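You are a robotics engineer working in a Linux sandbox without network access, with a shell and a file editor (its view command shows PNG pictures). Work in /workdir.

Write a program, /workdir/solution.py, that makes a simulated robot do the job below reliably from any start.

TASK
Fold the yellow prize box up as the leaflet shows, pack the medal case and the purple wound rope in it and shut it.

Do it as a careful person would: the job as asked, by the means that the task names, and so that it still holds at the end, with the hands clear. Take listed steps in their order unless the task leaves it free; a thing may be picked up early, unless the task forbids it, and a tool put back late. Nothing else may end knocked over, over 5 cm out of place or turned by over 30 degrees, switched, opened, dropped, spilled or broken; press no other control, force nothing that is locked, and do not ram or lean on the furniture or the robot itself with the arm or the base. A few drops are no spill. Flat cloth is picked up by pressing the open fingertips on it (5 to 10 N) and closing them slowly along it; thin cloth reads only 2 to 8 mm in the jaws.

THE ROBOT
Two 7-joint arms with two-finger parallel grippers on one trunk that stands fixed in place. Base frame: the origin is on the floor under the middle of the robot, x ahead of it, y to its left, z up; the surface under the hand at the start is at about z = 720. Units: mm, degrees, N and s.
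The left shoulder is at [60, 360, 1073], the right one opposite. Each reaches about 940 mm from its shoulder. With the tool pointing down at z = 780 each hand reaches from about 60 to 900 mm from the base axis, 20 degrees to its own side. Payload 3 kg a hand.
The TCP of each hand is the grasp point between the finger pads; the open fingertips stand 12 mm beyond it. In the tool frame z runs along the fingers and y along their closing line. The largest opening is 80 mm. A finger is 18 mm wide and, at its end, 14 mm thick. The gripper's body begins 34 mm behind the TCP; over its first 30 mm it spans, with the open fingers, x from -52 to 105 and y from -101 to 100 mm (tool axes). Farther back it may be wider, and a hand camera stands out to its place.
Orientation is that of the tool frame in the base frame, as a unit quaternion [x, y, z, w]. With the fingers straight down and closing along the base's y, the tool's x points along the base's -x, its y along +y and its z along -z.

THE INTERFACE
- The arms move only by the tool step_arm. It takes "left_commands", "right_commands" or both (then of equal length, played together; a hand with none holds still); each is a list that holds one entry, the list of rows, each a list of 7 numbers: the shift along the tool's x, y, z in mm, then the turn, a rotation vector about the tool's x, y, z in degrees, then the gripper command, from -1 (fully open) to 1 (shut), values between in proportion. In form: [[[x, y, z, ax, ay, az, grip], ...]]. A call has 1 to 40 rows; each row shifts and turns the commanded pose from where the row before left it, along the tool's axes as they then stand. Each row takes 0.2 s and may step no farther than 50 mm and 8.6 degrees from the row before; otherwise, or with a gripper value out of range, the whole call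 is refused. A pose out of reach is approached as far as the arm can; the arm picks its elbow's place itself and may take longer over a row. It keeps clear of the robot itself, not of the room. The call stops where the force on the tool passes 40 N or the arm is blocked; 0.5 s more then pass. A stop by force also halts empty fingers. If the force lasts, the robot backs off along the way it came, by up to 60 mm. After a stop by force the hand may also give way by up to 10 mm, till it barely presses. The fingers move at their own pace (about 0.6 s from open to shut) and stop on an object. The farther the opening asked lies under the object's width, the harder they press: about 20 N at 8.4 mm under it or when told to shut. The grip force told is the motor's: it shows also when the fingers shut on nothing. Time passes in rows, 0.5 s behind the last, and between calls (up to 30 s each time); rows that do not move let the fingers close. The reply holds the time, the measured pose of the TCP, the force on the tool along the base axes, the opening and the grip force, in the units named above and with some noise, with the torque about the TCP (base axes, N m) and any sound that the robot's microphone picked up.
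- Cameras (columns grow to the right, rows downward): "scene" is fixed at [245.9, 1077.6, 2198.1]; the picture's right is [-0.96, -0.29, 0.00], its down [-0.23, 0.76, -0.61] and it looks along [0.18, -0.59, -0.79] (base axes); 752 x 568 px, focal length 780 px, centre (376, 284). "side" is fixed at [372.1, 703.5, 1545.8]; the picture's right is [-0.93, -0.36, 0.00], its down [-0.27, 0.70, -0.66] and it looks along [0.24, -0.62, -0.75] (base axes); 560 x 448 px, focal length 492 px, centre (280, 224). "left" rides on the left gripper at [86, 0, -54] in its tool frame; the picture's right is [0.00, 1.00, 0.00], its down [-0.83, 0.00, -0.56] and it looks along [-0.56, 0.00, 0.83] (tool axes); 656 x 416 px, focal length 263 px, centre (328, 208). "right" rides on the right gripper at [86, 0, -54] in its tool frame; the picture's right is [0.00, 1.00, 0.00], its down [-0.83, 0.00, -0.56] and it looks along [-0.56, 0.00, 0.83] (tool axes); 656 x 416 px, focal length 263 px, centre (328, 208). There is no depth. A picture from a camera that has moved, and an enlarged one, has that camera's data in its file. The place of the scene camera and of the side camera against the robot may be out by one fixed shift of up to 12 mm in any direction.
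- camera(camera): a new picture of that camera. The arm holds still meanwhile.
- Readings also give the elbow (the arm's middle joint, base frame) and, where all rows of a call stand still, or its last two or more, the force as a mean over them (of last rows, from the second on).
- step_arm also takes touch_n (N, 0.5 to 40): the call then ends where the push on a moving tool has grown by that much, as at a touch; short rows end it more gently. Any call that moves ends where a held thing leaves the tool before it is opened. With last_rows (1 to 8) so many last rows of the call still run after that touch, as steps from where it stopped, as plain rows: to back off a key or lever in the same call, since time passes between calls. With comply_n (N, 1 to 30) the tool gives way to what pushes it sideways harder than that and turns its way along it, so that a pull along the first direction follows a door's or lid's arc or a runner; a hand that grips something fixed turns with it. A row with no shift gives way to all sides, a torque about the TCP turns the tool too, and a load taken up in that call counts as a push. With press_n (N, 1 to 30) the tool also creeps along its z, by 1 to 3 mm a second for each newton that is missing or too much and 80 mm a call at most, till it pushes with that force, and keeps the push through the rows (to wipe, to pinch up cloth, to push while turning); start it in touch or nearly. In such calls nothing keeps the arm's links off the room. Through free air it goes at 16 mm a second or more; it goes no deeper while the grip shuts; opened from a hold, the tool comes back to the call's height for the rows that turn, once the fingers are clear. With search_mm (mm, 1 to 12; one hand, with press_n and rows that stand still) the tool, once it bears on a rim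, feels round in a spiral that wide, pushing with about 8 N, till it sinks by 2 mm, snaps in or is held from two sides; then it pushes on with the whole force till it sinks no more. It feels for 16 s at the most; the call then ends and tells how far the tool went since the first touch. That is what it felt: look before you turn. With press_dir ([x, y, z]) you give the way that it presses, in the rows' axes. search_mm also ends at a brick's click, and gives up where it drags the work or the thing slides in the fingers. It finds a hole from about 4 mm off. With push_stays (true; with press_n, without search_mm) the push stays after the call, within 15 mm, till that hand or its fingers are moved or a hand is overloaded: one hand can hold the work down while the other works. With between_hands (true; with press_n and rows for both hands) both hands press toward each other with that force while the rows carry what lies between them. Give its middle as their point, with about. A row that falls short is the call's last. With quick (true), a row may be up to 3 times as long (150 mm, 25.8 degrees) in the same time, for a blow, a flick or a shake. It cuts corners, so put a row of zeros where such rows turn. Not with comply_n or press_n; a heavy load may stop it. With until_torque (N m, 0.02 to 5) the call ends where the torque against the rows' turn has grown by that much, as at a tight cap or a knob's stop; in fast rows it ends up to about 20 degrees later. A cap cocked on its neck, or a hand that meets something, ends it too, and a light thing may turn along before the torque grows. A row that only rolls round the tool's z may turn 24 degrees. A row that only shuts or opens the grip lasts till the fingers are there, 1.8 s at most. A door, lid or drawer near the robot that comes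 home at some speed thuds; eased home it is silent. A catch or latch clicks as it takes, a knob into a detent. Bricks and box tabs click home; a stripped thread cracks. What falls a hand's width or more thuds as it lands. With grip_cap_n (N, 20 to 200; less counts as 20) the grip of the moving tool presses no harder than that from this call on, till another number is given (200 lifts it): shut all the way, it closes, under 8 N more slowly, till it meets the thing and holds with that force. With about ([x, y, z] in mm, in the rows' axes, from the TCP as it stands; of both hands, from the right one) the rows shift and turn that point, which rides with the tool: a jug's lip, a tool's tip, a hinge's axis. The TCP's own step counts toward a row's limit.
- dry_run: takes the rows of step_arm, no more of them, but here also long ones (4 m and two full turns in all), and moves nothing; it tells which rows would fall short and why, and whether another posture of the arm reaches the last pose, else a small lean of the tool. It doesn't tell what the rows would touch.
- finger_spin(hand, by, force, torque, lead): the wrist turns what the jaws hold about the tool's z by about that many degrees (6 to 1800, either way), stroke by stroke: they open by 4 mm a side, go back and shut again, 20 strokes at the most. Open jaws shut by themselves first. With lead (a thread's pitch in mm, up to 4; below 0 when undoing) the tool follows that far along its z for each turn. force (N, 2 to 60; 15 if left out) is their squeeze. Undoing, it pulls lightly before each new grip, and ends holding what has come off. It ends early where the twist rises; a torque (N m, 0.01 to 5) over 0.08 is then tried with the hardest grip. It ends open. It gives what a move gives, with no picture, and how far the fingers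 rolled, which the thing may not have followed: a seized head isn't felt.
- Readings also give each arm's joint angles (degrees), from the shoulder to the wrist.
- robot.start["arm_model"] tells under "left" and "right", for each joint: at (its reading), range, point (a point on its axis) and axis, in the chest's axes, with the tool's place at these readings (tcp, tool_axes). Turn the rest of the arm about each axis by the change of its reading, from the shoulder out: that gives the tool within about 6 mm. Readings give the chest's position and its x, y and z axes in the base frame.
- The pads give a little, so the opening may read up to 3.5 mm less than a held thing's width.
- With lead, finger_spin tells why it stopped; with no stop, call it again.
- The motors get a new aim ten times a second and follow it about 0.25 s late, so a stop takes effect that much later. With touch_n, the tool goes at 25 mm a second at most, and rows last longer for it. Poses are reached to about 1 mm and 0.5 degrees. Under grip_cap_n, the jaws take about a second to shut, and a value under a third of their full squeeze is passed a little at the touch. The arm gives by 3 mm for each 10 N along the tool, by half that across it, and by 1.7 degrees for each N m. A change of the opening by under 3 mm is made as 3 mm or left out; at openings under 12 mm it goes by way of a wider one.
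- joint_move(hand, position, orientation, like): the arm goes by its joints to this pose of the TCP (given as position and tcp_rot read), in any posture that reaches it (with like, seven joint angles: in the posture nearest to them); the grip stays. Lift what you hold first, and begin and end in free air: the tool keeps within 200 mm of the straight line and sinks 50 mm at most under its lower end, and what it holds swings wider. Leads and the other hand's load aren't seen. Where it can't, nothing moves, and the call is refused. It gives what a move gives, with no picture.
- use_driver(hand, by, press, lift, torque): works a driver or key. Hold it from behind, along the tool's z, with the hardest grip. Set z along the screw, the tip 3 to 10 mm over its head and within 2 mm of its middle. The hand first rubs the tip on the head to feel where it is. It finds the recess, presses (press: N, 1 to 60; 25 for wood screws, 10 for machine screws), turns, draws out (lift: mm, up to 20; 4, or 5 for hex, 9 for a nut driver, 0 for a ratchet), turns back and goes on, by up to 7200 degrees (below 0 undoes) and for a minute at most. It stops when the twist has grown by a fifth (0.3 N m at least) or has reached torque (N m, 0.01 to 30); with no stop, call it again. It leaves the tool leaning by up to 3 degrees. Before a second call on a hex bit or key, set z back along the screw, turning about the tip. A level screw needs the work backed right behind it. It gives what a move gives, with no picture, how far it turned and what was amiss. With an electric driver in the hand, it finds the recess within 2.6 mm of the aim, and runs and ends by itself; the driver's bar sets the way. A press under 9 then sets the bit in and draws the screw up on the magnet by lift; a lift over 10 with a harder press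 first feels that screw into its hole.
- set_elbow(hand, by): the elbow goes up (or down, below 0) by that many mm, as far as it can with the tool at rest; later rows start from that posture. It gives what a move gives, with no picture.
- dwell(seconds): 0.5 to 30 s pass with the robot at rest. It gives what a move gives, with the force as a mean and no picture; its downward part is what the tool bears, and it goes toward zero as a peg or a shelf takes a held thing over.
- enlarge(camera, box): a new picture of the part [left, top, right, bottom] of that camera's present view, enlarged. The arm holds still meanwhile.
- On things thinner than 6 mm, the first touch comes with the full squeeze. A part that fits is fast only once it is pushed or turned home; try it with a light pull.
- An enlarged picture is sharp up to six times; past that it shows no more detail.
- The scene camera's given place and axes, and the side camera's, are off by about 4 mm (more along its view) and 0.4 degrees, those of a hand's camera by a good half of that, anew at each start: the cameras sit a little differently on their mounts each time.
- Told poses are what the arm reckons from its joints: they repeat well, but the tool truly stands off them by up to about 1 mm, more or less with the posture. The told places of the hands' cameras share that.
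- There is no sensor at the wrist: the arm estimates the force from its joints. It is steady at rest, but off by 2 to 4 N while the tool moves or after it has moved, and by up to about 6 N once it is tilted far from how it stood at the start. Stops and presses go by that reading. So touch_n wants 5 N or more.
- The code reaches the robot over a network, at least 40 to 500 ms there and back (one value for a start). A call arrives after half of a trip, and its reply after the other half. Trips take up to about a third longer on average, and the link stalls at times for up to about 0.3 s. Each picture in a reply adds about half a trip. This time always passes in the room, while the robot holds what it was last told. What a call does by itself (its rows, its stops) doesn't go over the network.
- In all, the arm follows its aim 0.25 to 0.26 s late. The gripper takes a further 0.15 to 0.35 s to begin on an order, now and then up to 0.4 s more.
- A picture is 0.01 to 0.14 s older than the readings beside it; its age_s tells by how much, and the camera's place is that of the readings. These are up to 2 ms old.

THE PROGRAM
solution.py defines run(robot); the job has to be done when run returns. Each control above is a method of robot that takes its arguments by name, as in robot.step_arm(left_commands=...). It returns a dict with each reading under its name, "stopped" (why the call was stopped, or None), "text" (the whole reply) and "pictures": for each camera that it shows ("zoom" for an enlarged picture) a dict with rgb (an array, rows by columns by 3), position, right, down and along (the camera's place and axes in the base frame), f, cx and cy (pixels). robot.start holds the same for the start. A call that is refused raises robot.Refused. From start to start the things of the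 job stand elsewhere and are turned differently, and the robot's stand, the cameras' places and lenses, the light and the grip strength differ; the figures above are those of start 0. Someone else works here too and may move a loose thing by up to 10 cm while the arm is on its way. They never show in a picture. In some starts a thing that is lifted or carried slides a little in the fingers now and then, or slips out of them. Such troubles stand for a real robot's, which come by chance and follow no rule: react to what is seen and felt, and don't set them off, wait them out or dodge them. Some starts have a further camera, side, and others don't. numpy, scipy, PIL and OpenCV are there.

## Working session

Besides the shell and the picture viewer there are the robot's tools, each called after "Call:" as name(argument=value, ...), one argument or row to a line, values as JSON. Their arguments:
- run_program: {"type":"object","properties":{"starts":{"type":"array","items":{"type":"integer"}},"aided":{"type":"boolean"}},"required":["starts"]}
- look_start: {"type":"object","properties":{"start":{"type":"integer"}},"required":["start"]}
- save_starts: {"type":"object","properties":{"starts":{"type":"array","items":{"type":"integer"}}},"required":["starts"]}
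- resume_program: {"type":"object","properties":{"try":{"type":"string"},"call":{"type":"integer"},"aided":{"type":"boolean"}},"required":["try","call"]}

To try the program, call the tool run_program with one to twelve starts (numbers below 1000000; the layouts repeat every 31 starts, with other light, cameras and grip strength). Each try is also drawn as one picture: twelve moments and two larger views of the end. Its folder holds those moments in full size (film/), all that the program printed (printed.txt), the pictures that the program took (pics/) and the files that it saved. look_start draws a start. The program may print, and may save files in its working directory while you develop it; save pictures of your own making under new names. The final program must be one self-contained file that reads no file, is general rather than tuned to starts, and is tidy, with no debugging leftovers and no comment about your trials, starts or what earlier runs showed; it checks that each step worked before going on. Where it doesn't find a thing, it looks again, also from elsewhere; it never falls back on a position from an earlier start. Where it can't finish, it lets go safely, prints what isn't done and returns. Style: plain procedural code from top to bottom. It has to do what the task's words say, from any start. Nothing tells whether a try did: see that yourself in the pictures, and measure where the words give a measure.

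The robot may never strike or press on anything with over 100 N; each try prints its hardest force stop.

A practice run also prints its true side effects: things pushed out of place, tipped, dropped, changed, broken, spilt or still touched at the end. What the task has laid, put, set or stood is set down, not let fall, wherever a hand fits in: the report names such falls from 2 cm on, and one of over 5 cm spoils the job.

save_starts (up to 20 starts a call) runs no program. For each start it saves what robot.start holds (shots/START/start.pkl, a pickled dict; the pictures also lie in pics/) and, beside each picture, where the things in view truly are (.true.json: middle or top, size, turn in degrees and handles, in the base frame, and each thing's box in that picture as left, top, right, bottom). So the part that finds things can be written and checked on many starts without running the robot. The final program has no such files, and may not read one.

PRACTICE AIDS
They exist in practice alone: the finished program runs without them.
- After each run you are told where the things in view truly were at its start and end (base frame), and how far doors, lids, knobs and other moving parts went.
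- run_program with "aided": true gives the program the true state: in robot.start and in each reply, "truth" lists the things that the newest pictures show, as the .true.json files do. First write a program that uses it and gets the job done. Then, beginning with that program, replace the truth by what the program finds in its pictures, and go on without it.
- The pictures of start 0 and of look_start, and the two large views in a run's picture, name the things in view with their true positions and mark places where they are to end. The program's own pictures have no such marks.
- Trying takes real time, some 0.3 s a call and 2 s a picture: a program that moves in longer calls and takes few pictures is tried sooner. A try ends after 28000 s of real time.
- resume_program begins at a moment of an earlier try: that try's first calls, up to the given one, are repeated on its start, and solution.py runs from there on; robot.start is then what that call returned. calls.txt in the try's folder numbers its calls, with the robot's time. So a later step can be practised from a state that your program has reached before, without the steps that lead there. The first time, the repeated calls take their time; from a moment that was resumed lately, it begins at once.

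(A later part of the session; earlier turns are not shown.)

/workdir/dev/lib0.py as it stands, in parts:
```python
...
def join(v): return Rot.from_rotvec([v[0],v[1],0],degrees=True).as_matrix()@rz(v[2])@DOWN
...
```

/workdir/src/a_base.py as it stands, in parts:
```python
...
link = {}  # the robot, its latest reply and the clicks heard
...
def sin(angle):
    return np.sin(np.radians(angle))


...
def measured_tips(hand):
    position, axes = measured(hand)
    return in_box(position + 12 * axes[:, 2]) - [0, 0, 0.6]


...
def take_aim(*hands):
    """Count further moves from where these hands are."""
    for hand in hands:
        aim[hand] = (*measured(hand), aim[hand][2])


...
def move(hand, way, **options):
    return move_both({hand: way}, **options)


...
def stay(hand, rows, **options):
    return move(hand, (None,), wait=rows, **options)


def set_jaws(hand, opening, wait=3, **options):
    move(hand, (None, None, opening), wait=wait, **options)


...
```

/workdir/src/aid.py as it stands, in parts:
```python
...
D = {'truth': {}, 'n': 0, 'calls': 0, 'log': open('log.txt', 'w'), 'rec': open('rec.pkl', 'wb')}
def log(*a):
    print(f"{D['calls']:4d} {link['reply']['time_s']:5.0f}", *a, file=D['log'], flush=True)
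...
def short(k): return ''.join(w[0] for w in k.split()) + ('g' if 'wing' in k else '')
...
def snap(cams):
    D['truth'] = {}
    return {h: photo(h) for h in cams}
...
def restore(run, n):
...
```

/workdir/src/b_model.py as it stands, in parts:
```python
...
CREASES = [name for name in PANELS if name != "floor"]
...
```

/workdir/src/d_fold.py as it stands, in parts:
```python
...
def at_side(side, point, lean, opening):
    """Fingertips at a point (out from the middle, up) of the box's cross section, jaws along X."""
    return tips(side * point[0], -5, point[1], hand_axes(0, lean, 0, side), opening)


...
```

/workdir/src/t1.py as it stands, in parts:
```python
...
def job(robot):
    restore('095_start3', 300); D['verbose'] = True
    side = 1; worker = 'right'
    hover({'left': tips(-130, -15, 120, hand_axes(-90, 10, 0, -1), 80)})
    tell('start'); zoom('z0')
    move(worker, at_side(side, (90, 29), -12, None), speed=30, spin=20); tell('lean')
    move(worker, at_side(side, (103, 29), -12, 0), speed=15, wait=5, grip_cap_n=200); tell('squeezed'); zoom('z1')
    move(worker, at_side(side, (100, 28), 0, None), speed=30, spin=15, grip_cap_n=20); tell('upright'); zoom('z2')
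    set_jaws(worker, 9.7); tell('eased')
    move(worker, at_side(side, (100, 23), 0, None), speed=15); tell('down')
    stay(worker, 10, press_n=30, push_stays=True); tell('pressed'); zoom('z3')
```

```bash
cd /workdir; sed -i "s/tips(-130, -15, 120, hand_axes(-90, 10, 0, -1), 80)/tips(-40, -15, 130, hand_axes(90, 10, 0, -1), 80)/" src/t1.py && ./b src/aid.py src/cmp.py src/t1.py; wc -l src/[a-g]*
```

```text
  233 src/a_base.py
   82 src/aid.py
   56 src/b_model.py
  333 src/c_vision.py
   32 src/cmp.py
  391 src/d_fold.py
  170 src/e_pack.py
  158 src/f_shut.py
   46 src/g_main.py
 1501 total
```

Call:
resume_program(
  try="095_start3",
  call=300,
  aided=true,
)

```text
start 3: the program ran to its end; ended at 607 s after 29 calls; force stops 0; side effects: prize box right side is still touched; prize box right inner is still touched; prize box flap is still touched; prize box right roll is still touched; picture: runs/097_start3/film.png
truly, at the start (base frame, mm): yellow prize box middle [580.0, 79.0, 721.0], turned 72.0 degrees; medal case middle [727.0, -309.0, 728.0], turned 147.0 degrees; yellow prize box inside top [576.0, 80.0, 723.0], turned 72.0 degrees; purple wound rope middle [748.0, 313.0, 736.0], turned 99.0 degrees; yellow prize box left inner wall middle [517.0, -121.0, 721.0], turned to 0.0 degrees (shut 90.0, open 0.0); yellow prize box left wall top middle [528.0, -87.0, 721.0], turned to 0.0 degrees (shut 90.0, open 0.0); yellow prize box left front ear middle [626.0, -66.0, 721.0], turned to -0.0 degrees (shut 90.0, open 0.0); yellow prize box left outer wall middle [539.0, -51.0, 721.0], turned to -0.0 degrees (shut 90.0, open 0.0); yellow prize box right lid wing middle [447.0, 244.0, 721.0], turned to 0.0 degrees (shut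 90.0, open 0.0); yellow prize box right back ear middle [534.0, 224.0, 721.0], turned to 0.0 degrees (shut 90.0, open 0.0); yellow prize box left back ear middle [459.0, -13.0, 721.0], turned to 0.0 degrees (shut 90.0, open 0.0); yellow prize box lid middle [412.0, 132.0, 721.0], turned to -0.0 degrees (shut 90.0, open 0.0); yellow prize box right wall top middle [633.0, 245.0, 721.0], turned to 0.0 degrees (shut 90.0, open 0.0); yellow prize box right outer wall middle [621.0, 210.0, 721.0], turned to -0.0 degrees (shut 90.0, open 0.0); yellow prize box front wall middle [665.0, 52.0, 721.0], turned to 0.0 degrees (shut 90.0, open 0.0); yellow prize box right inner wall middle [643.0, 280.0, 721.0], turned to 0.0 degrees (shut 90.0, open 0.0)
truly, at the end (base frame, mm): yellow prize box middle [446.0, 44.0, 721.0], turned -89.0 degrees; medal case middle [727.0, -309.0, 728.0], turned 147.0 degrees; yellow prize box inside top [450.0, 44.0, 723.0], turned -89.0 degrees; purple wound rope middle [605.0, 405.0, 736.0], turned 90.0 degrees; yellow prize box right inner wall middle [448.0, -51.0, 759.0], turned to 112.5 degrees (shut 90.0, open 0.0); yellow prize box right outer wall middle [449.0, -59.0, 755.0], turned to 90.1 degrees (shut 90.0, open 0.0); yellow prize box right front ear middle [416.0, -57.0, 755.0], turned to 89.7 degrees (shut 90.0, open 0.0); yellow prize box right wall top middle [449.0, -56.0, 790.0], turned to 63.8 degrees (shut 90.0, open 0.0); yellow prize box right back ear middle [485.0, -55.0, 757.0], turned to 90.1 degrees (shut 90.0, open 0.0); yellow prize box lid middle [523.0, 46.0, 841.0], turned to -2.2 degrees (shut 90.0, open 0.0); yellow prize box front wall middle [389.0, 43.0, 755.0], turned to 87.2 degrees (shut 90.0, open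 0.0); yellow prize box right lid wing middle [525.0, -71.0, 841.0], turned to 0.2 degrees (shut 90.0, open 0.0); yellow prize box back wall middle [507.0, 45.0, 755.0], turned to 81.1 degrees (shut 90.0, open 0.0); yellow prize box left lid wing middle [520.0, 162.0, 841.0], turned to 0.3 degrees (shut 90.0, open 0.0); yellow prize box left front ear middle [412.0, 142.0, 755.0], turned to 91.8 degrees (shut 90.0, open 0.0); yellow prize box tuck flap middle [539.0, 46.0, 923.0], turned to 0.0 degrees (shut 90.0, open 0.0)
truly, parts that move: yellow prize box left inner wall turns from 90 (shut) to 0 (open) degrees: 0 at the start, 0 to 1 on the way, 1 at the end; yellow prize box left wall top turns from 90 (shut) to 0 (open) degrees: 0 at the start, 0 to 0.9 on the way, 0.9 at the end; yellow prize box left front ear turns from 90 (shut) to 0 (open) degrees: -0 at the start, -0 to 92.1 on the way, 91.8 at the end; yellow prize box left outer wall turns from 90 (shut) to 0 (open) degrees: -0 at the start, -0 to 22.4 on the way, 22.4 at the end; yellow prize box right lid wing turns from 90 (shut) to 0 (open) degrees: 0 at the start, 0 to 0.2 on the way, 0.2 at the end; yellow prize box right back ear turns from 90 (shut) to 0 (open) degrees: 0 at the start, 0 to 90.1 on the way, 90.1 at the end; yellow prize box left back ear turns from 90 (shut) to 0 (open) degrees: 0 at the start, 0 to 89.9 on the way, 89.9 at the end; yellow prize box lid turns from 90 (shut) to 0 (open) degrees: -0 at the start, -2.2 to -0 on the way, -2.2 at the end
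```

```bash
cd /workdir; r=$(ls -d runs/* | tail -1); ./lg $r; python3 -c "
import cv2,numpy as np
I=[cv2.resize(cv2.imread('$r/z%d.png'%i),(700,450)) for i in range(4)]
cv2.imwrite('/tmp/o2.png',np.vstack([np.hstack(I[:2]),np.hstack(I[2:])]))"
```

```text
== runs/097_start3
 301   590     hover l [-38.7 -13.8 129.9] F[-4.3 -1.6  0.2] w80.0
 303   590 start fw87.2 bw79.2 rfe92.9 rbe89.1 row88.4 rwt67.0 riw78.9 0 clicks 0
 305   593      r [89.5 -3.9 28.1] F[ 2.7 -0.5 -1. ] w36.5
 307   593 lean fw87.2 bw79.0 rfe92.0 rbe89.2 row88.8 rwt64.2 riw90.5 0 clicks 0
 308   596      r [101.7  -4.3  30. ] F[-0.  -0.3  0.5] w11.5
 310   596 squeezed fw87.2 bw79.8 rfe89.9 rbe90.0 row90.4 rwt59.4 riw120.2 0 clicks 0
 312   599      r [98.9 -4.2 27.5] F[4.  0.  0.6] w9.0
 314   599 upright fw87.2 bw80.3 rfe89.9 rbe90.0 row90.4 rwt59.0 riw120.6 0 clicks 0
 316   602     set_jaws r [99.  -3.9 27.6] F[ 4.  -0.6  1.3] w11.2
 318   602 eased fw87.2 bw80.1 rfe90.0 rbe89.9 row90.4 rwt55.5 riw120.8 0 clicks 0
 319   603      r [98.8 -3.5 26.1] F[ 6.2 -3.2 10.4] w11.2
 321   603 down fw87.2 bw80.3 rfe90.0 rbe90.0 row90.3 rwt55.7 riw120.5 0 clicks 0
 322   606      r [98.6 -2.9 25.2] F[ 9.8 -5.5 28.8] w11.8
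 324   606 pressed fw87.2 bw81.0 rfe89.7 rbe90.1 row90.1 rwt63.2 riw113.0 0 clicks 0
 325   606 END
```

View /tmp/o2.png

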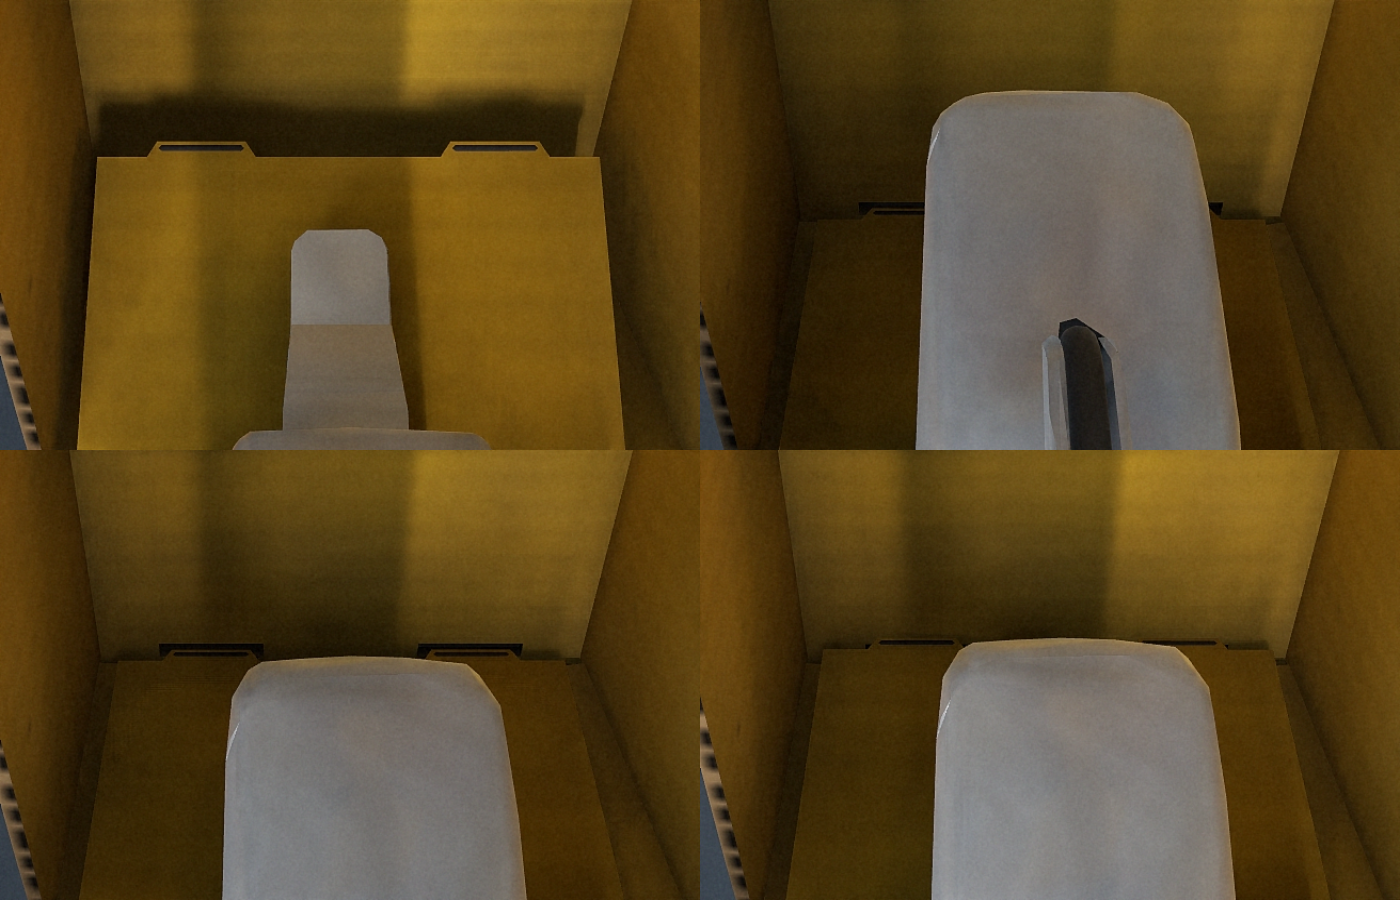

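```bash
cd /workdir && grep -l "click" runs/*/log.txt runs/*/printed.txt 2>/dev/null | tr '\n' ' '; grep -n -i -A14 "def latch" dev/lib*.py | head -60; for f in $(grep -l "press_n" dev/e*.py); do echo "== $f"; grep -n "press_n" $f | cut -c1-220; done | tail -50
```

```text
runs/094_start18/log.txt runs/095_start2/log.txt runs/095_start3/log.txt runs/096_start3/log.txt runs/097_start3/log.txt runs/064_start18/printed.txt runs/074_start18/printed.txt runs/078_start18/printed.txt runs/079_start18/printed.txt runs/095_start3/printed.txt dev/lib2.py:476:def latch(s):
dev/lib2.py-477-    h,o=pair(s)
dev/lib2.py-478-    for g in (9.7,9.3,10):
dev/lib2.py-479-        G(h,fingerpose(s,(100,28),0,g),v=30,w=15,hold=3,quiet=True,grip_cap_n=20); wst('upright',s)
dev/lib2.py-480-        G(h,fingerpose(s,(100,23),0,g),v=15,quiet=True); 
dev/lib2.py-481-        r=G(h,(None,),hold=10,press_n=30,quiet=True); wst('pressed',s)
dev/lib2.py-482-        G(h,fingerpose(s,(100,28),0,g),v=30,quiet=True)
dev/lib2.py-483-        if 'click' in r['text']: break
dev/lib2.py-484-        G(h,(None,None,0),hold=4,quiet=True)
dev/lib2.py-485-    else: raise Short
dev/lib2.py:486:def latch(s):
dev/lib2.py-487-    h,o=pair(s)
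dev/lib2.py-488-    for g in (9.7,9.3,10):
dev/lib2.py-489-        G(h,fingerpose(s,(100,28),0,None),v=30,w=15,quiet=True,grip_cap_n=20)
dev/lib2.py-490-        S['lax']=1
dev/lib2.py-491-        G(h,(None,None,g),hold=3,quiet=True); wst('upright',s)
dev/lib2.py-492-        G(h,fingerpose(s,(100,23),0,g),v=15,quiet=True); 
dev/lib2.py-493-        r=G(h,(None,),hold=10,press_n=30,quiet=True); wst('pressed',s)
dev/lib2.py-494-        G(h,fingerpose(s,(100,27),0,g),v=30,quiet=True)
dev/lib2.py-495-        S['lax']=0
dev/lib2.py-496-        if 'click' in r['text']: break
dev/lib2.py-497-        G(h,(None,None,0),hold=4,quiet=True)
dev/lib2.py-498-    else: raise Short
dev/lib2.py-499-def jm(h,pose,like=(-2,36,25,125,-35,26,52)):
dev/lib2.py-500-    p,R,_=pose
== dev/e1.py
14:    r=go(left=(None,),press_n=10,push_stays=True,hold=6)
== dev/e12.py
6:    G(h,(None,),hold=7,press_n=f,press_dir=pd,quiet=True)
8:    G(h,[at(r0+L*(cosd(b)-1),t[2]+L*sind(b)) for b in (2,4,7,10,15,20,25,30) if b<=top],v=30,press_n=f,press_dir=pd,quiet=True)
== dev/e14.py
11:    G(h,(None,),hold=7,press_n=f,press_dir=pd,quiet=True)
14:        if dz: G(h,(S[h][0]+[0,0,dz],),v=15,hold=2,press_n=f,press_dir=pd,quiet=True)
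== dev/e16.py
13:    G(h,(None,),hold=7,press_n=f,press_dir=pd,quiet=True)
17:        G(h,(S[h][0]+[0,0,z-done],),v=20,hold=1,press_n=f,press_dir=pd,quiet=True); done=z
== dev/e21.py
14:        G(h,(None,),hold=6,press_n=f,press_dir=pd,quiet=True)
16:        G(h,at(r0-.5,z0+12),v=35,press_n=f,press_dir=pd,quiet=True); print('  ',tip(h),S['B'].T@S['r']['right_force'],zed())
== dev/e3.py
12:    go(left=(None,),press_n=12,push_stays=True,hold=6)
== dev/e7.py
4:    go(left=(None,),right=(None,),press_n=f,hold=8,quiet=True)
7:    go(**way,v=v,w=v/2,press_n=f)
```

```bash
cd /workdir && cat > src/t1.py <<'E'
def tell(tag):
    snap(['right','scene']); T = D['truth']
    log(tag, ' '.join(f"{short(k)}{T[k]['now']:.1f}" for k in CREASES if k in T and ('right' in k or 'wall' in k) and 'wing' not in k and 'left' not in k), T.get('yellow prize box', {}).get('tilt'), 'clicks', link['clicks'], 'g', link['reply']['right_grasp_force'])
def job(robot):
    restore('095_start3', 300); D['verbose'] = True
    side = 1; worker = 'right'
    move(worker, at_side(side, (90, 29), -12, None), speed=30, spin=20)
    move(worker, at_side(side, (103, 29), -12, 0), speed=15, wait=5, grip_cap_n=200)
    move(worker, at_side(side, (100, 28), 0, None), speed=30, spin=15, grip_cap_n=20); tell('upright')
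    stay(worker, 10, press_n=30, push_stays=True); tell('pressed')
    for k in range(2):
      for lean in (-5, -10, -15, -10, -5, 0):
        z = measured_tips(worker)[2]
        take_aim(worker)
        move(worker, at_side(side, (100 - lean * .25, z), lean, None), spin=8, wait=5, press_n=30, push_stays=True); tell(f'lean {lean}')
        if link['clicks']: return
E
./b src/aid.py src/cmp.py src/t1.py
```

```text
(no output)
```

Call:
resume_program(
  try="095_start3",
  call=300,
  aided=true,
)

```text
start 3: the program ran to its end; ended at 623 s after 35 calls; force stops 0; side effects: prize box right side is still touched; prize box right inner is still touched; prize box right roll is still touched; picture: runs/098_start3/film.png
truly, at the start (base frame, mm): yellow prize box middle [580.0, 79.0, 721.0], turned 72.0 degrees; medal case middle [727.0, -309.0, 728.0], turned 147.0 degrees; yellow prize box inside top [576.0, 80.0, 723.0], turned 72.0 degrees; purple wound rope middle [748.0, 313.0, 736.0], turned 99.0 degrees; yellow prize box left inner wall middle [517.0, -121.0, 721.0], turned to 0.0 degrees (shut 90.0, open 0.0); yellow prize box left wall top middle [528.0, -87.0, 721.0], turned to 0.0 degrees (shut 90.0, open 0.0); yellow prize box left front ear middle [626.0, -66.0, 721.0], turned to -0.0 degrees (shut 90.0, open 0.0); yellow prize box left outer wall middle [539.0, -51.0, 721.0], turned to -0.0 degrees (shut 90.0, open 0.0); yellow prize box right lid wing middle [447.0, 244.0, 721.0], turned to 0.0 degrees (shut 90.0, open 0.0); yellow prize box right back ear middle [534.0, 224.0, 721.0], turned to 0.0 degrees (shut 90.0, open 0.0); yellow prize box left back ear middle [459.0, -13.0, 721.0], turned to 0.0 degrees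 (shut 90.0, open 0.0); yellow prize box lid middle [412.0, 132.0, 721.0], turned to -0.0 degrees (shut 90.0, open 0.0); yellow prize box right wall top middle [633.0, 245.0, 721.0], turned to 0.0 degrees (shut 90.0, open 0.0); yellow prize box right outer wall middle [621.0, 210.0, 721.0], turned to -0.0 degrees (shut 90.0, open 0.0); yellow prize box front wall middle [665.0, 52.0, 721.0], turned to 0.0 degrees (shut 90.0, open 0.0); yellow prize box right inner wall middle [643.0, 280.0, 721.0], turned to 0.0 degrees (shut 90.0, open 0.0)
truly, at the end (base frame, mm): yellow prize box middle [444.0, 45.0, 721.0], turned -88.0 degrees; medal case middle [727.0, -309.0, 728.0], turned 147.0 degrees; purple wound rope middle [605.0, 405.0, 736.0], turned 90.0 degrees; yellow prize box right inner wall middle [447.0, -52.0, 757.0], turned to 99.5 degrees (shut 90.0, open 0.0); yellow prize box right outer wall middle [447.0, -58.0, 755.0], turned to 90.1 degrees (shut 90.0, open 0.0); yellow prize box right front ear middle [414.0, -56.0, 755.0], turned to 89.6 degrees (shut 90.0, open 0.0); yellow prize box right wall top middle [447.0, -55.0, 789.0], turned to 80.9 degrees (shut 90.0, open 0.0); yellow prize box right back ear middle [481.0, -54.0, 756.0], turned to 89.9 degrees (shut 90.0, open 0.0); yellow prize box right lid wing middle [518.0, -70.0, 841.0], turned to 0.2 degrees (shut 90.0, open 0.0); yellow prize box front wall middle [387.0, 43.0, 755.0], turned to 87.4 degrees (shut 90.0, open 0.0); yellow prize box back wall middle [503.0, 47.0, 755.0], turned to 83.1 degrees (shut 90.0, open 0.0); yellow prize box left inner wall middle [438.0, 247.0, 763.0], turned to 0.8 degrees (shut 90.0, open 0.0); yellow prize box left lid wing middle [510.0, 164.0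, 841.0], turned to 0.2 degrees (shut 90.0, open 0.0); yellow prize box left wall top middle [439.0, 214.0, 748.0], turned to 0.7 degrees (shut 90.0, open 0.0); yellow prize box lid middle [514.0, 47.0, 842.0], turned to -0.4 degrees (shut 90.0, open 0.0); yellow prize box left outer wall middle [440.0, 179.0, 734.0], turned to 22.1 degrees (shut 90.0, open 0.0)
truly, parts that move: yellow prize box left inner wall turns from 90 (shut) to 0 (open) degrees: 0 at the start, 0 to 1 on the way, 0.8 at the end; yellow prize box left wall top turns from 90 (shut) to 0 (open) degrees: 0 at the start, 0 to 0.9 on the way, 0.7 at the end; yellow prize box left front ear turns from 90 (shut) to 0 (open) degrees: -0 at the start, -0 to 91.9 on the way, 91.8 at the end; yellow prize box left outer wall turns from 90 (shut) to 0 (open) degrees: -0 at the start, -0 to 22.4 on the way, 22.1 at the end; yellow prize box right lid wing turns from 90 (shut) to 0 (open) degrees: 0 at the start, 0 to 0.2 on the way, 0.2 at the end; yellow prize box right back ear turns from 90 (shut) to 0 (open) degrees: 0 at the start, 0 to 90 on the way, 89.9 at the end; yellow prize box left back ear turns from 90 (shut) to 0 (open) degrees: 0 at the start, 0 to 0 on the way, 0 at the end; yellow prize box lid turns from 90 (shut) to 0 (open) degrees: -0 at the start, -0.5 to -0 on the way, -0.4 at the end
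```

```bash
cd /workdir; r=$(ls -d runs/* | tail -1); ./lg $r
```

```text
== runs/098_start3
 301   589      r [89.  -3.7 29.1] F[ 2.1 -1.5 -1. ] w36.5
 302   592      r [101.7  -4.4  29.1] F[ 2.8 -1.6  3.3] w11.8
 303   594      r [99.8 -4.4 27.7] F[ 2.3 -0.2 -0.2] w9.0
 305   594 upright fw87.2 bw80.3 rfe89.9 rbe90.0 row90.4 rwt59.0 riw120.5 0 clicks 0 g 23.4
 306   597      r [99.1 -3.3 25.6] F[ 8.2 -5.9 29.2] w9.0
 308   597 pressed fw87.2 bw80.7 rfe89.9 rbe90.0 row90.4 rwt60.5 riw119.1 0 clicks 0 g 22.8
 309   600      r [99.7 -3.1 25.2] F[ 7.1 -4.  30.2] w9.6
 311   600 lean -5 fw87.2 bw81.3 rfe90.0 rbe90.0 row90.4 rwt65.2 riw114.7 0 clicks 0 g 22.7
 312   602      r [100.5  -3.2  24.5] F[ 5.4  2.6 32.9] w11.5
 314   602 lean -10 fw87.3 bw81.8 rfe90.0 rbe90.0 row90.4 rwt69.3 riw110.7 0 clicks 0 g 23.1
 315   605      r [101.1  -3.2  24.3] F[-1.   5.5 32.1] w13.4
 317   605 lean -15 fw87.3 bw82.2 rfe90.0 rbe90.0 row90.4 rwt73.3 riw106.9 0 clicks 0 g 23.2
 318   608      r [104.   -5.   23.7] F[-1.6  6.6 30.6] w13.1
 320   608 lean -10 fw87.3 bw82.4 rfe89.5 rbe89.5 row89.9 rwt73.7 riw106.5 3 clicks 0 g 22.7
 321   611      r [105.2  -5.9  23.7] F[ 7.1  1.6 31.3] w13.1
 323   611 lean -5 fw87.3 bw82.4 rfe89.5 rbe89.7 row89.8 rwt74.0 riw106.2 8 clicks 0 g 22.8
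 324   614      r [101.7  -6.3  23.6] F[ 7.3 -1.7 29. ] w12.5
 326   614 lean 0 fw87.3 bw82.4 rfe89.5 rbe89.7 row89.8 rwt74.3 riw105.9 12 clicks 0 g 22.6
 327   617      r [98.5 -5.7 23.7] F[ 7.8 -2.8 30.2] w12.5
 329   617 lean -5 fw87.3 bw82.4 rfe89.5 rbe89.7 row89.8 rwt74.7 riw105.4 7 clicks 0 g 23.0
 330   620      r [97.9 -5.5 23.9] F[-3.2 -2.5 30.8] w12.5
 332   620 lean -10 fw87.3 bw82.4 rfe89.5 rbe89.7 row89.8 rwt76.2 riw104.0 3 clicks 0 g 23.4
 333   622    >>  heard: click, click
 333   622      r [100.7  -4.9  23.5] F[-8.  -1.2 31.3] w13.1
 335   622 lean -15 fw87.4 bw83.0 rfe89.6 rbe89.9 row90.1 rwt80.8 riw99.6 0 clicks 2 g 23.3
 335   622 END
```

```bash
cd /workdir && python3 - <<'E'
s=open('src/t1.py').read()
s=s[:s.index("    for k in range(2):")]+'''    x0 = measured_tips(worker)[0]
    set_jaws(worker, 14, press_n=30, push_stays=True); tell('open')
    for lean in (-2, -4, -6, -8, -10, -12):
        z = measured_tips(worker)[2]
        move(worker, at_side(side, (x0 + 1 - 46 * sin(lean), z), lean, None), spin=8, wait=4, press_n=30, push_stays=True); tell(f'lean {lean}')
        if link['clicks']: return
'''
open('src/t1.py','w').write(s)
E
./b src/aid.py src/cmp.py src/t1.py
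```

```text
(no output)
```

Call:
resume_program(
  try="095_start3",
  call=300,
  aided=true,
)

```text
start 3: the program ran to its end; ended at 613 s after 29 calls; force stops 0; side effects: prize box right side is still touched; prize box right inner is still touched; prize box right roll is still touched; picture: runs/099_start3/film.png
truly, at the start (base frame, mm): yellow prize box middle [580.0, 79.0, 721.0], turned 72.0 degrees; medal case middle [727.0, -309.0, 728.0], turned 147.0 degrees; yellow prize box inside top [576.0, 80.0, 723.0], turned 72.0 degrees; purple wound rope middle [748.0, 313.0, 736.0], turned 99.0 degrees; yellow prize box left inner wall middle [517.0, -121.0, 721.0], turned to 0.0 degrees (shut 90.0, open 0.0); yellow prize box left wall top middle [528.0, -87.0, 721.0], turned to 0.0 degrees (shut 90.0, open 0.0); yellow prize box left front ear middle [626.0, -66.0, 721.0], turned to -0.0 degrees (shut 90.0, open 0.0); yellow prize box left outer wall middle [539.0, -51.0, 721.0], turned to -0.0 degrees (shut 90.0, open 0.0); yellow prize box right lid wing middle [447.0, 244.0, 721.0], turned to 0.0 degrees (shut 90.0, open 0.0); yellow prize box right back ear middle [534.0, 224.0, 721.0], turned to 0.0 degrees (shut 90.0, open 0.0); yellow prize box left back ear middle [459.0, -13.0, 721.0], turned to 0.0 degrees (shut 90.0, open 0.0); yellow prize box lid middle [412.0, 132.0, 721.0], turned to -0.0 degrees (shut 90.0, open 0.0); yellow prize box right wall top middle [633.0, 245.0, 721.0], turned to 0.0 degrees (shut 90.0, open 0.0); yellow prize box right outer wall middle [621.0, 210.0, 721.0], turned to -0.0 degrees (shut 90.0, open 0.0); yellow prize box front wall middle [665.0, 52.0, 721.0], turned to 0.0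 degrees (shut 90.0, open 0.0); yellow prize box right inner wall middle [643.0, 280.0, 721.0], turned to 0.0 degrees (shut 90.0, open 0.0)
truly, at the end (base frame, mm): yellow prize box middle [438.0, 35.0, 721.0], turned -85.0 degrees; medal case middle [727.0, -309.0, 728.0], turned 147.0 degrees; yellow prize box inside top [442.0, 36.0, 723.0], turned -85.0 degrees; purple wound rope middle [605.0, 405.0, 736.0], turned 90.0 degrees; yellow prize box right inner wall middle [446.0, -60.0, 758.0], turned to 108.4 degrees (shut 90.0, open 0.0); yellow prize box right outer wall middle [446.0, -67.0, 755.0], turned to 90.4 degrees (shut 90.0, open 0.0); yellow prize box right front ear middle [414.0, -67.0, 755.0], turned to 90.6 degrees (shut 90.0, open 0.0); yellow prize box right wall top middle [446.0, -64.0, 790.0], turned to 69.0 degrees (shut 90.0, open 0.0); yellow prize box right back ear middle [481.0, -61.0, 757.0], turned to 90.1 degrees (shut 90.0, open 0.0); yellow prize box front wall middle [381.0, 30.0, 755.0], turned to 87.2 degrees (shut 90.0, open 0.0); yellow prize box right lid wing middle [520.0, -75.0, 841.0], turned to 0.2 degrees (shut 90.0, open 0.0); yellow prize box back wall middle [498.0, 40.0, 755.0], turned to 82.1 degrees (shut 90.0, open 0.0); yellow prize box left inner wall middle [421.0, 236.0, 762.0], turned to 0.8 degrees (shut 90.0, open 0.0); yellow prize box left lid wing middle [500.0, 158.0, 841.0], turned to 0.2 degrees (shut 90.0, open 0.0); yellow prize box left wall top middle [423.0, 203.0, 748.0], turned to 0.7 degrees (shut 90.0, open 0.0); yellow prize box lid middle [510.0, 41.0, 841.0], turned to -0.4 degrees (shut 90.0, open 0.0)
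truly, parts that move: yellow prize box left inner wall turns from 90 (shut) to 0 (open) degrees: 0 at the start, 0 to 1 on the way, 0.8 at the end; yellow prize box left wall top turns from 90 (shut) to 0 (open) degrees: 0 at the start, 0 to 0.9 on the way, 0.7 at the end; yellow prize box left front ear turns from 90 (shut) to 0 (open) degrees: -0 at the start, -0 to 91.9 on the way, 91.8 at the end; yellow prize box left outer wall turns from 90 (shut) to 0 (open) degrees: -0 at the start, -0 to 22.4 on the way, 22.1 at the end; yellow prize box right lid wing turns from 90 (shut) to 0 (open) degrees: 0 at the start, 0 to 0.2 on the way, 0.2 at the end; yellow prize box right back ear turns from 90 (shut) to 0 (open) degrees: 0 at the start, 0 to 90.1 on the way, 90.1 at the end; yellow prize box left back ear turns from 90 (shut) to 0 (open) degrees: 0 at the start, 0 to 0 on the way, 0 at the end; yellow prize box lid turns from 90 (shut) to 0 (open) degrees: -0 at the start, -0.5 to -0 on the way, -0.4 at the end
```

```bash
cd /workdir; r=$(ls -d runs/* | tail -1); ./lg $r
```

```text
== runs/099_start3
 301   589      r [88.5 -3.8 28.4] F[ 1.3 -1.8 -0.4] w36.5
 302   592      r [101.7  -4.5  28.8] F[ 1.  -0.8  2.9] w11.8
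 303   594      r [99.5 -4.7 27.2] F[ 1.8 -0.3 -1.1] w9.0
 305   594 upright fw87.2 bw80.4 rfe89.9 rbe90.0 row90.4 rwt59.3 riw120.3 0 clicks 0 g 23.4
 306   597      r [98.7 -3.5 25.5] F[ 6.7 -8.8 30.5] w9.0
 308   597 pressed fw87.2 bw80.7 rfe89.9 rbe90.0 row90.4 rwt60.7 riw118.9 0 clicks 0 g 22.8
 309   600     set_jaws r [97.6 -3.  25. ] F[ 5.1 -6.4 28.8] w14.1
 311   600 open fw87.2 bw81.4 rfe90.5 rbe90.1 row90.4 rwt67.7 riw108.1 0 clicks 0 g 0.7
 312   602      r [99.1 -3.2 24.5] F[ 1.8 -6.1 33.4] w15.7
 314   602 lean -2 fw87.2 bw81.9 rfe90.6 rbe90.1 row90.4 rwt69.0 riw106.9 0 clicks 0 g 4.4
 315   604      r [99.8 -3.2 24.6] F[-1.5 -0.1 31.4] w16.6
 317   604 lean -4 fw87.2 bw82.0 rfe90.6 rbe90.1 row90.4 rwt68.9 riw107.2 0 clicks 0 g 6.6
 318   606      r [103.9  -4.   24.7] F[-7.2  3.7 29.6] w17.0
 320   606 lean -6 fw87.2 bw82.0 rfe90.6 rbe90.1 row90.4 rwt68.8 riw107.6 0 clicks 0 g 6.7
 321   609      r [104.4  -4.4  24.7] F[-8.4  5.5 29.3] w17.0
 323   609 lean -8 fw87.2 bw82.0 rfe90.6 rbe90.1 row90.4 rwt68.9 riw107.9 0 clicks 0 g 7.1
 324   611      r [109.2  -6.5  24.7] F[-4.5  1.3 29.1] w16.3
 326   611 lean -10 fw87.2 bw82.0 rfe90.6 rbe90.1 row90.4 rwt68.9 riw108.2 0 clicks 0 g 5.5
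 327   613      r [109.3  -6.5  24.5] F[-4.  -1.8 31.9] w16.0
 329   613 lean -12 fw87.2 bw82.0 rfe90.6 rbe90.1 row90.4 rwt69.0 riw108.4 0 clicks 0 g 5.4
 329   613 END
```

```bash
cd /workdir; ls; wc -l src/*; cat b; cat src/a_base.py src/b_model.py
```

```text
__pycache__
b
dev
dump.py
emu.py
gaps.py
geo.py
handshape.py
ld.py
lg
m
mk.sh
mo.py
mock.py
mont.py
p1.py
p2.py
p3.py
p4.py
pics
plan.py
rect.py
rr.py
runs
s1.py
scan.py
sheet.py
shots
solution.py
src
start0
sub.py
tfit.py
top.py
v1.py
v2.py
v3.py
v4.py
vt.py
zz.py
  233 src/a_base.py
   82 src/aid.py
   56 src/b_model.py
  333 src/c_vision.py
   32 src/cmp.py
  391 src/d_fold.py
  170 src/e_pack.py
  158 src/f_shut.py
   46 src/g_main.py
   16 src/t1.py
   36 src/truth.py
 1553 total
cat src/[a-g]_*.py "$@" > solution.py; python3 -m py_compile solution.py
"""Fold up the yellow prize box, pack the medal case and the rope in it, and shut it.

Box frame: the origin is under the middle of the box's floor, X runs to its right wall, Y to its
back wall and the lid, Z up. A side is +1 for right and -1 for left. Units are mm, degrees and N.
"""
import cv2
import numpy as np
from scipy.optimize import least_squares
from scipy.spatial.transform import Rotation

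TABLE = 720.0
SIDES = {"left": -1, "right": 1}
DOWN = np.diag([-1.0, 1.0, -1.0])
ELBOW_OUT = [-22, -15, 57, 140, 10, 57, -55]  # postures, as joint angles
ELBOW_UP = [27, -15, 8, 140, 0, 57, -55]
HAND_LEVEL = [-5, 35, 15, 122, 95, 80, 25]

link = {}  # the robot, its latest reply and the clicks heard
aim = {}   # for each hand, the commanded position, axes and opening
box = {}   # the box's x, y and yaw, and the angle of each crease


class Miss(Exception):
    """A step did not go as planned."""


# ---------------------------------------------------------------- geometry

def sin(angle):
    return np.sin(np.radians(angle))


def cos(angle):
    return np.cos(np.radians(angle))


def unit(angle):
    return np.array([cos(angle), sin(angle)])


def wrap(angle, middle=0.0, period=360.0):
    return (angle - middle + period / 2) % period - period / 2 + middle


def turn(axis, angle):
    x, y, z = axis
    cross = np.array([[0, -z, y], [z, 0, -x], [-y, x, 0]], float)
    return np.eye(3) + sin(angle) * cross + (1 - cos(angle)) * cross @ cross


def rz(angle):
    return turn((0, 0, 1), angle)


def hand_axes(yaw=0, lean_x=0, lean_y=0, side=1):
    """Tool axes in the box frame. Unturned, the jaws close along X and the camera is in front."""
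    return turn((0, 1, 0), side * lean_x) @ turn((1, 0, 0), -lean_y) @ rz(90 + side * yaw) @ DOWN


def in_room(point, state=None):
    state = state or box
    return np.asarray(point, float) @ rz(state["yaw"]).T + [state["x"], state["y"], TABLE]


def in_box(point):
    return (np.asarray(point, float) - [box["x"], box["y"], TABLE]) @ rz(box["yaw"])


def tips(x, y, z, axes, opening=None):
    """The waypoint that puts the point between the fingertips at x, y, z in the box frame."""
    axes = rz(box["yaw"]) @ axes
    return in_room([x, y, z + 0.6]) - 12 * axes[:, 2], axes, opening


def over_table(place, height, yaw, opening=None):
    """The waypoint with the fingers straight down and their tips that high over a place."""
    return np.array([place[0], place[1], TABLE + 12.6 + height]), rz(yaw) @ DOWN, opening


def slowly(waypoint, speed):
    return (*waypoint[:3], speed)


# ---------------------------------------------------------------- moving the hands

def hands_for(side):
    """The hand at that side, and the other one."""
    return ("right", "left") if side > 0 else ("left", "right")


def call(tool, **arguments):
    reply = getattr(link["robot"], tool)(**arguments)
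    link["reply"] = reply
    link["clicks"] += reply["text"].count("click")
    return reply


def photo(camera):
    return link["robot"].camera(camera=camera)["pictures"][camera]


def measured(hand):
    reply = link["reply"]
    axes = Rotation.from_quat(reply[hand + "_tcp_rot"]).as_matrix()
    return np.array(reply[hand + "_position"], float), axes


def measured_tips(hand):
    position, axes = measured(hand)
    return in_box(position + 12 * axes[:, 2]) - [0, 0, 0.6]


def jaw_gap(hand):
    return link["reply"][hand + "_gripper_width"]


def take_aim(*hands):
    """Count further moves from where these hands are."""
    for hand in hands:
        aim[hand] = (*measured(hand), aim[hand][2])


def lean_and_twist(hand, axes):
    """Tool axes as a lean from the vertical and a twist within the wrist's range."""
    pivot = np.cross([0, 0, -1.0], axes[:, 2])
    size = np.linalg.norm(pivot)
    lean = pivot / max(size, 1e-9) * np.degrees(np.arctan2(size, -axes[2, 2]))
    rest = Rotation.from_rotvec(-lean, degrees=True).as_matrix() @ axes @ DOWN
    twist = np.degrees(np.arctan2(rest[1, 0], rest[0, 0]))
    return np.array([lean[0], lean[1], wrap(twist, -20 * SIDES[hand])])


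def plan_rows(ways, speed, spin):
    """Cut each hand's waypoints into equally many poses, one for each row."""
    poses = {hand: [] for hand in ways}
    last = {hand: aim[hand] for hand in ways}
    for index in range(max(len(way) for way in ways.values())):
        legs, seconds = {}, 0.2
        for hand, way in ways.items():
            point = (*way[min(index, len(way) - 1)], None, None, None)
            goal = tuple(last[hand][k] if point[k] is None else point[k] for k in range(3))
            start = np.r_[last[hand][0], lean_and_twist(hand, last[hand][1])]
            change = np.r_[goal[0], lean_and_twist(hand, goal[1])] - start
            seconds = max(seconds, np.linalg.norm(change[:3]) / (point[3] or speed),
                          np.linalg.norm(change[3:]) / spin)
            legs[hand], last[hand] = (start, change), goal
        count = int(np.ceil(seconds / 0.2 - 1e-6))
        for hand, (start, change) in legs.items():
            for row in range(1, count + 1):
                pose = start + change * row / count
                lean = Rotation.from_rotvec([pose[3], pose[4], 0], degrees=True).as_matrix()
                poses[hand].append((pose[:3], lean @ rz(pose[5]) @ DOWN, last[hand][2]))
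    return poses


def move_both(ways, speed=120, spin=35, wait=0, **options):
    """Take hands through waypoints (position, axes, opening, speed); what is None stays as it is.

    Returns whether a touch ended the move; any other stop, or falling short, is a Miss.
    """
    ways = {hand: way if isinstance(way, list) else [way] for hand, way in ways.items()}
    poses = {hand: way + way[-1:] * wait for hand, way in plan_rows(ways, speed, spin).items()}
    for first in range(0, max(len(way) for way in poses.values()), 40):
        commands = {}
        for hand, way in poses.items():
            rows = []
            for position, axes, opening in way[first:first + 40]:
                shift = aim[hand][1].T @ (position - aim[hand][0])
                roll = Rotation.from_matrix(aim[hand][1].T @ axes).as_rotvec(degrees=True)
                rows.append([*shift.tolist(), *roll.tolist(), float(np.clip(1 - opening / 40, -1, 1))])
                aim[hand] = (position, axes, opening)
            commands[hand + "_commands"] = [rows]
        stopped = call("step_arm", **commands, **options)["stopped"]
        if stopped or "press_n" in options:
            take_aim(*ways)
        if stopped and "touch_n" in options:
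            return True
        if stopped:
            raise Miss(stopped)
    for hand in ways:
        if np.linalg.norm(measured(hand)[0] - aim[hand][0]) > 14:
            take_aim(hand)
            raise Miss(f"the {hand} hand fell short")
    return False


def move(hand, way, **options):
    return move_both({hand: way}, **options)


def hover(ways):
    """Move through free air, and take out what the aim has drifted."""
    move_both(ways, speed=170, spin=40, wait=1)
    take_aim(*ways)


def shifted(hand, x=0, y=0, z=0):
    """The waypoint that far from the hand's aim, along the box's axes."""
    return (aim[hand][0] + rz(box["yaw"]) @ [x, y, z],)


def along(hand, direction):
    """A direction of the box frame in the tool's axes."""
    return (aim[hand][1].T @ rz(box["yaw"]) @ direction).tolist()


def stay(hand, rows, **options):
    return move(hand, (None,), wait=rows, **options)


def set_jaws(hand, opening, wait=3, **options):
    move(hand, (None, None, opening), wait=wait, **options)


def change_posture(hand, waypoint, posture):
    """Go to a waypoint by the joints, in the posture nearest to the given one."""
    try:
        call("joint_move", hand=hand, position=waypoint[0].tolist(),
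             orientation=Rotation.from_matrix(waypoint[1]).as_quat().tolist(), like=posture)
    except link["robot"].Refused:
        move(hand, waypoint)
    take_aim(hand)


def rise(hands, height):
    """Lift hands straight up till their TCP is at least that high over the table."""
    take_aim(*hands)
    ways = {hand: (np.r_[aim[hand][0][:2], TABLE + height],) for hand in hands
            if aim[hand][0][2] < TABLE + height - 5}
    if ways:
        hover(ways)


# ---------------------------------------------------------------- the blank

CARD = 2.8
BLANK_MIDDLE = (0, 50, 0)


def blank_panels():
    """Each panel's parent, a point of its crease, the way out from there, and its flat outline."""
    def both_halves(half):
        return half + [(-x, y) for x, y in reversed(half)]

    panels = {
        "floor": (None, None, None, both_halves([(103.2, -55.5), (103.2, 55.5)])),
        "front wall": ("floor", (0, -55.5), (0, -1), both_halves([(100, -55.5), (100, -122.3)])),
        "back wall": ("floor", (0, 55.5), (0, 1), both_halves([(100, 55.5), (100, 122.5)])),
        "lid": ("back wall", (0, 122.5), (0, 1), both_halves([(92, 122.5), (92, 230.2)])),
        "tuck flap": ("lid", (0, 230.2), (0, 1),
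                      both_halves([(86.8, 230.2), (86.8, 271), (81.2, 285), (66.5, 290.2)])),
    }
    ear = [(100, 59), (145, 59), (150.8, 64), (150.8, 104.6), (125.4, 118.5), (100, 120)]
    outer = [(103.2, -55.5), (113, -57), (170.3, -57), (170.3, 57), (113, 57), (103.2, 55.5)]
    top = [(170.3, -53), (177.1, -53), (177.1, 53), (170.3, 53)]
    inner = [(177.1, -53), (241.6, -49.8), (241.6, 49.8), (177.1, 53)]
    wing = [(92, 125), (100, 125.5), (110, 129.6), (125.4, 139.8), (139.3, 155.5), (149.3, 170.5),
            (149.3, 202.8), (92, 222.8)]
    for name, side in SIDES.items():
        for part, parent, outline in (
                ("front ear", "front wall", [(x, -y) for x, y in ear]), ("back ear", "back wall", ear),
                ("outer wall", "floor", outer), ("wall top", name + " outer wall", top),
                ("inner wall", name + " wall top", inner), ("lid wing", "lid", wing)):
            outline = [(side * x, y) for x, y in outline]
            panels[f"{name} {part}"] = (parent, (outline[0][0], 0), (side, 0), outline)
    return panels


PANELS = blank_panels()
CREASES = [name for name in PANELS if name != "floor"]


def folded(state):
    """For each panel, the turn and the shift that take its flat points to the folded ones."""
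    places = {"floor": (np.eye(3), np.zeros(3))}
    for name in CREASES:
        parent, crease, out, _ = PANELS[name]
        axes, shift = places[parent]
        pivot = np.array([*crease, CARD / 2])
        fold = turn((out[1], -out[0], 0), state[name])
        places[name] = (axes @ fold, axes @ (pivot - fold @ pivot) + shift)
    return places


def on_panel(name, x, y, state=None):
    axes, shift = folded(state or box)[name]
    return axes @ [x, y, CARD / 2] + shift
```

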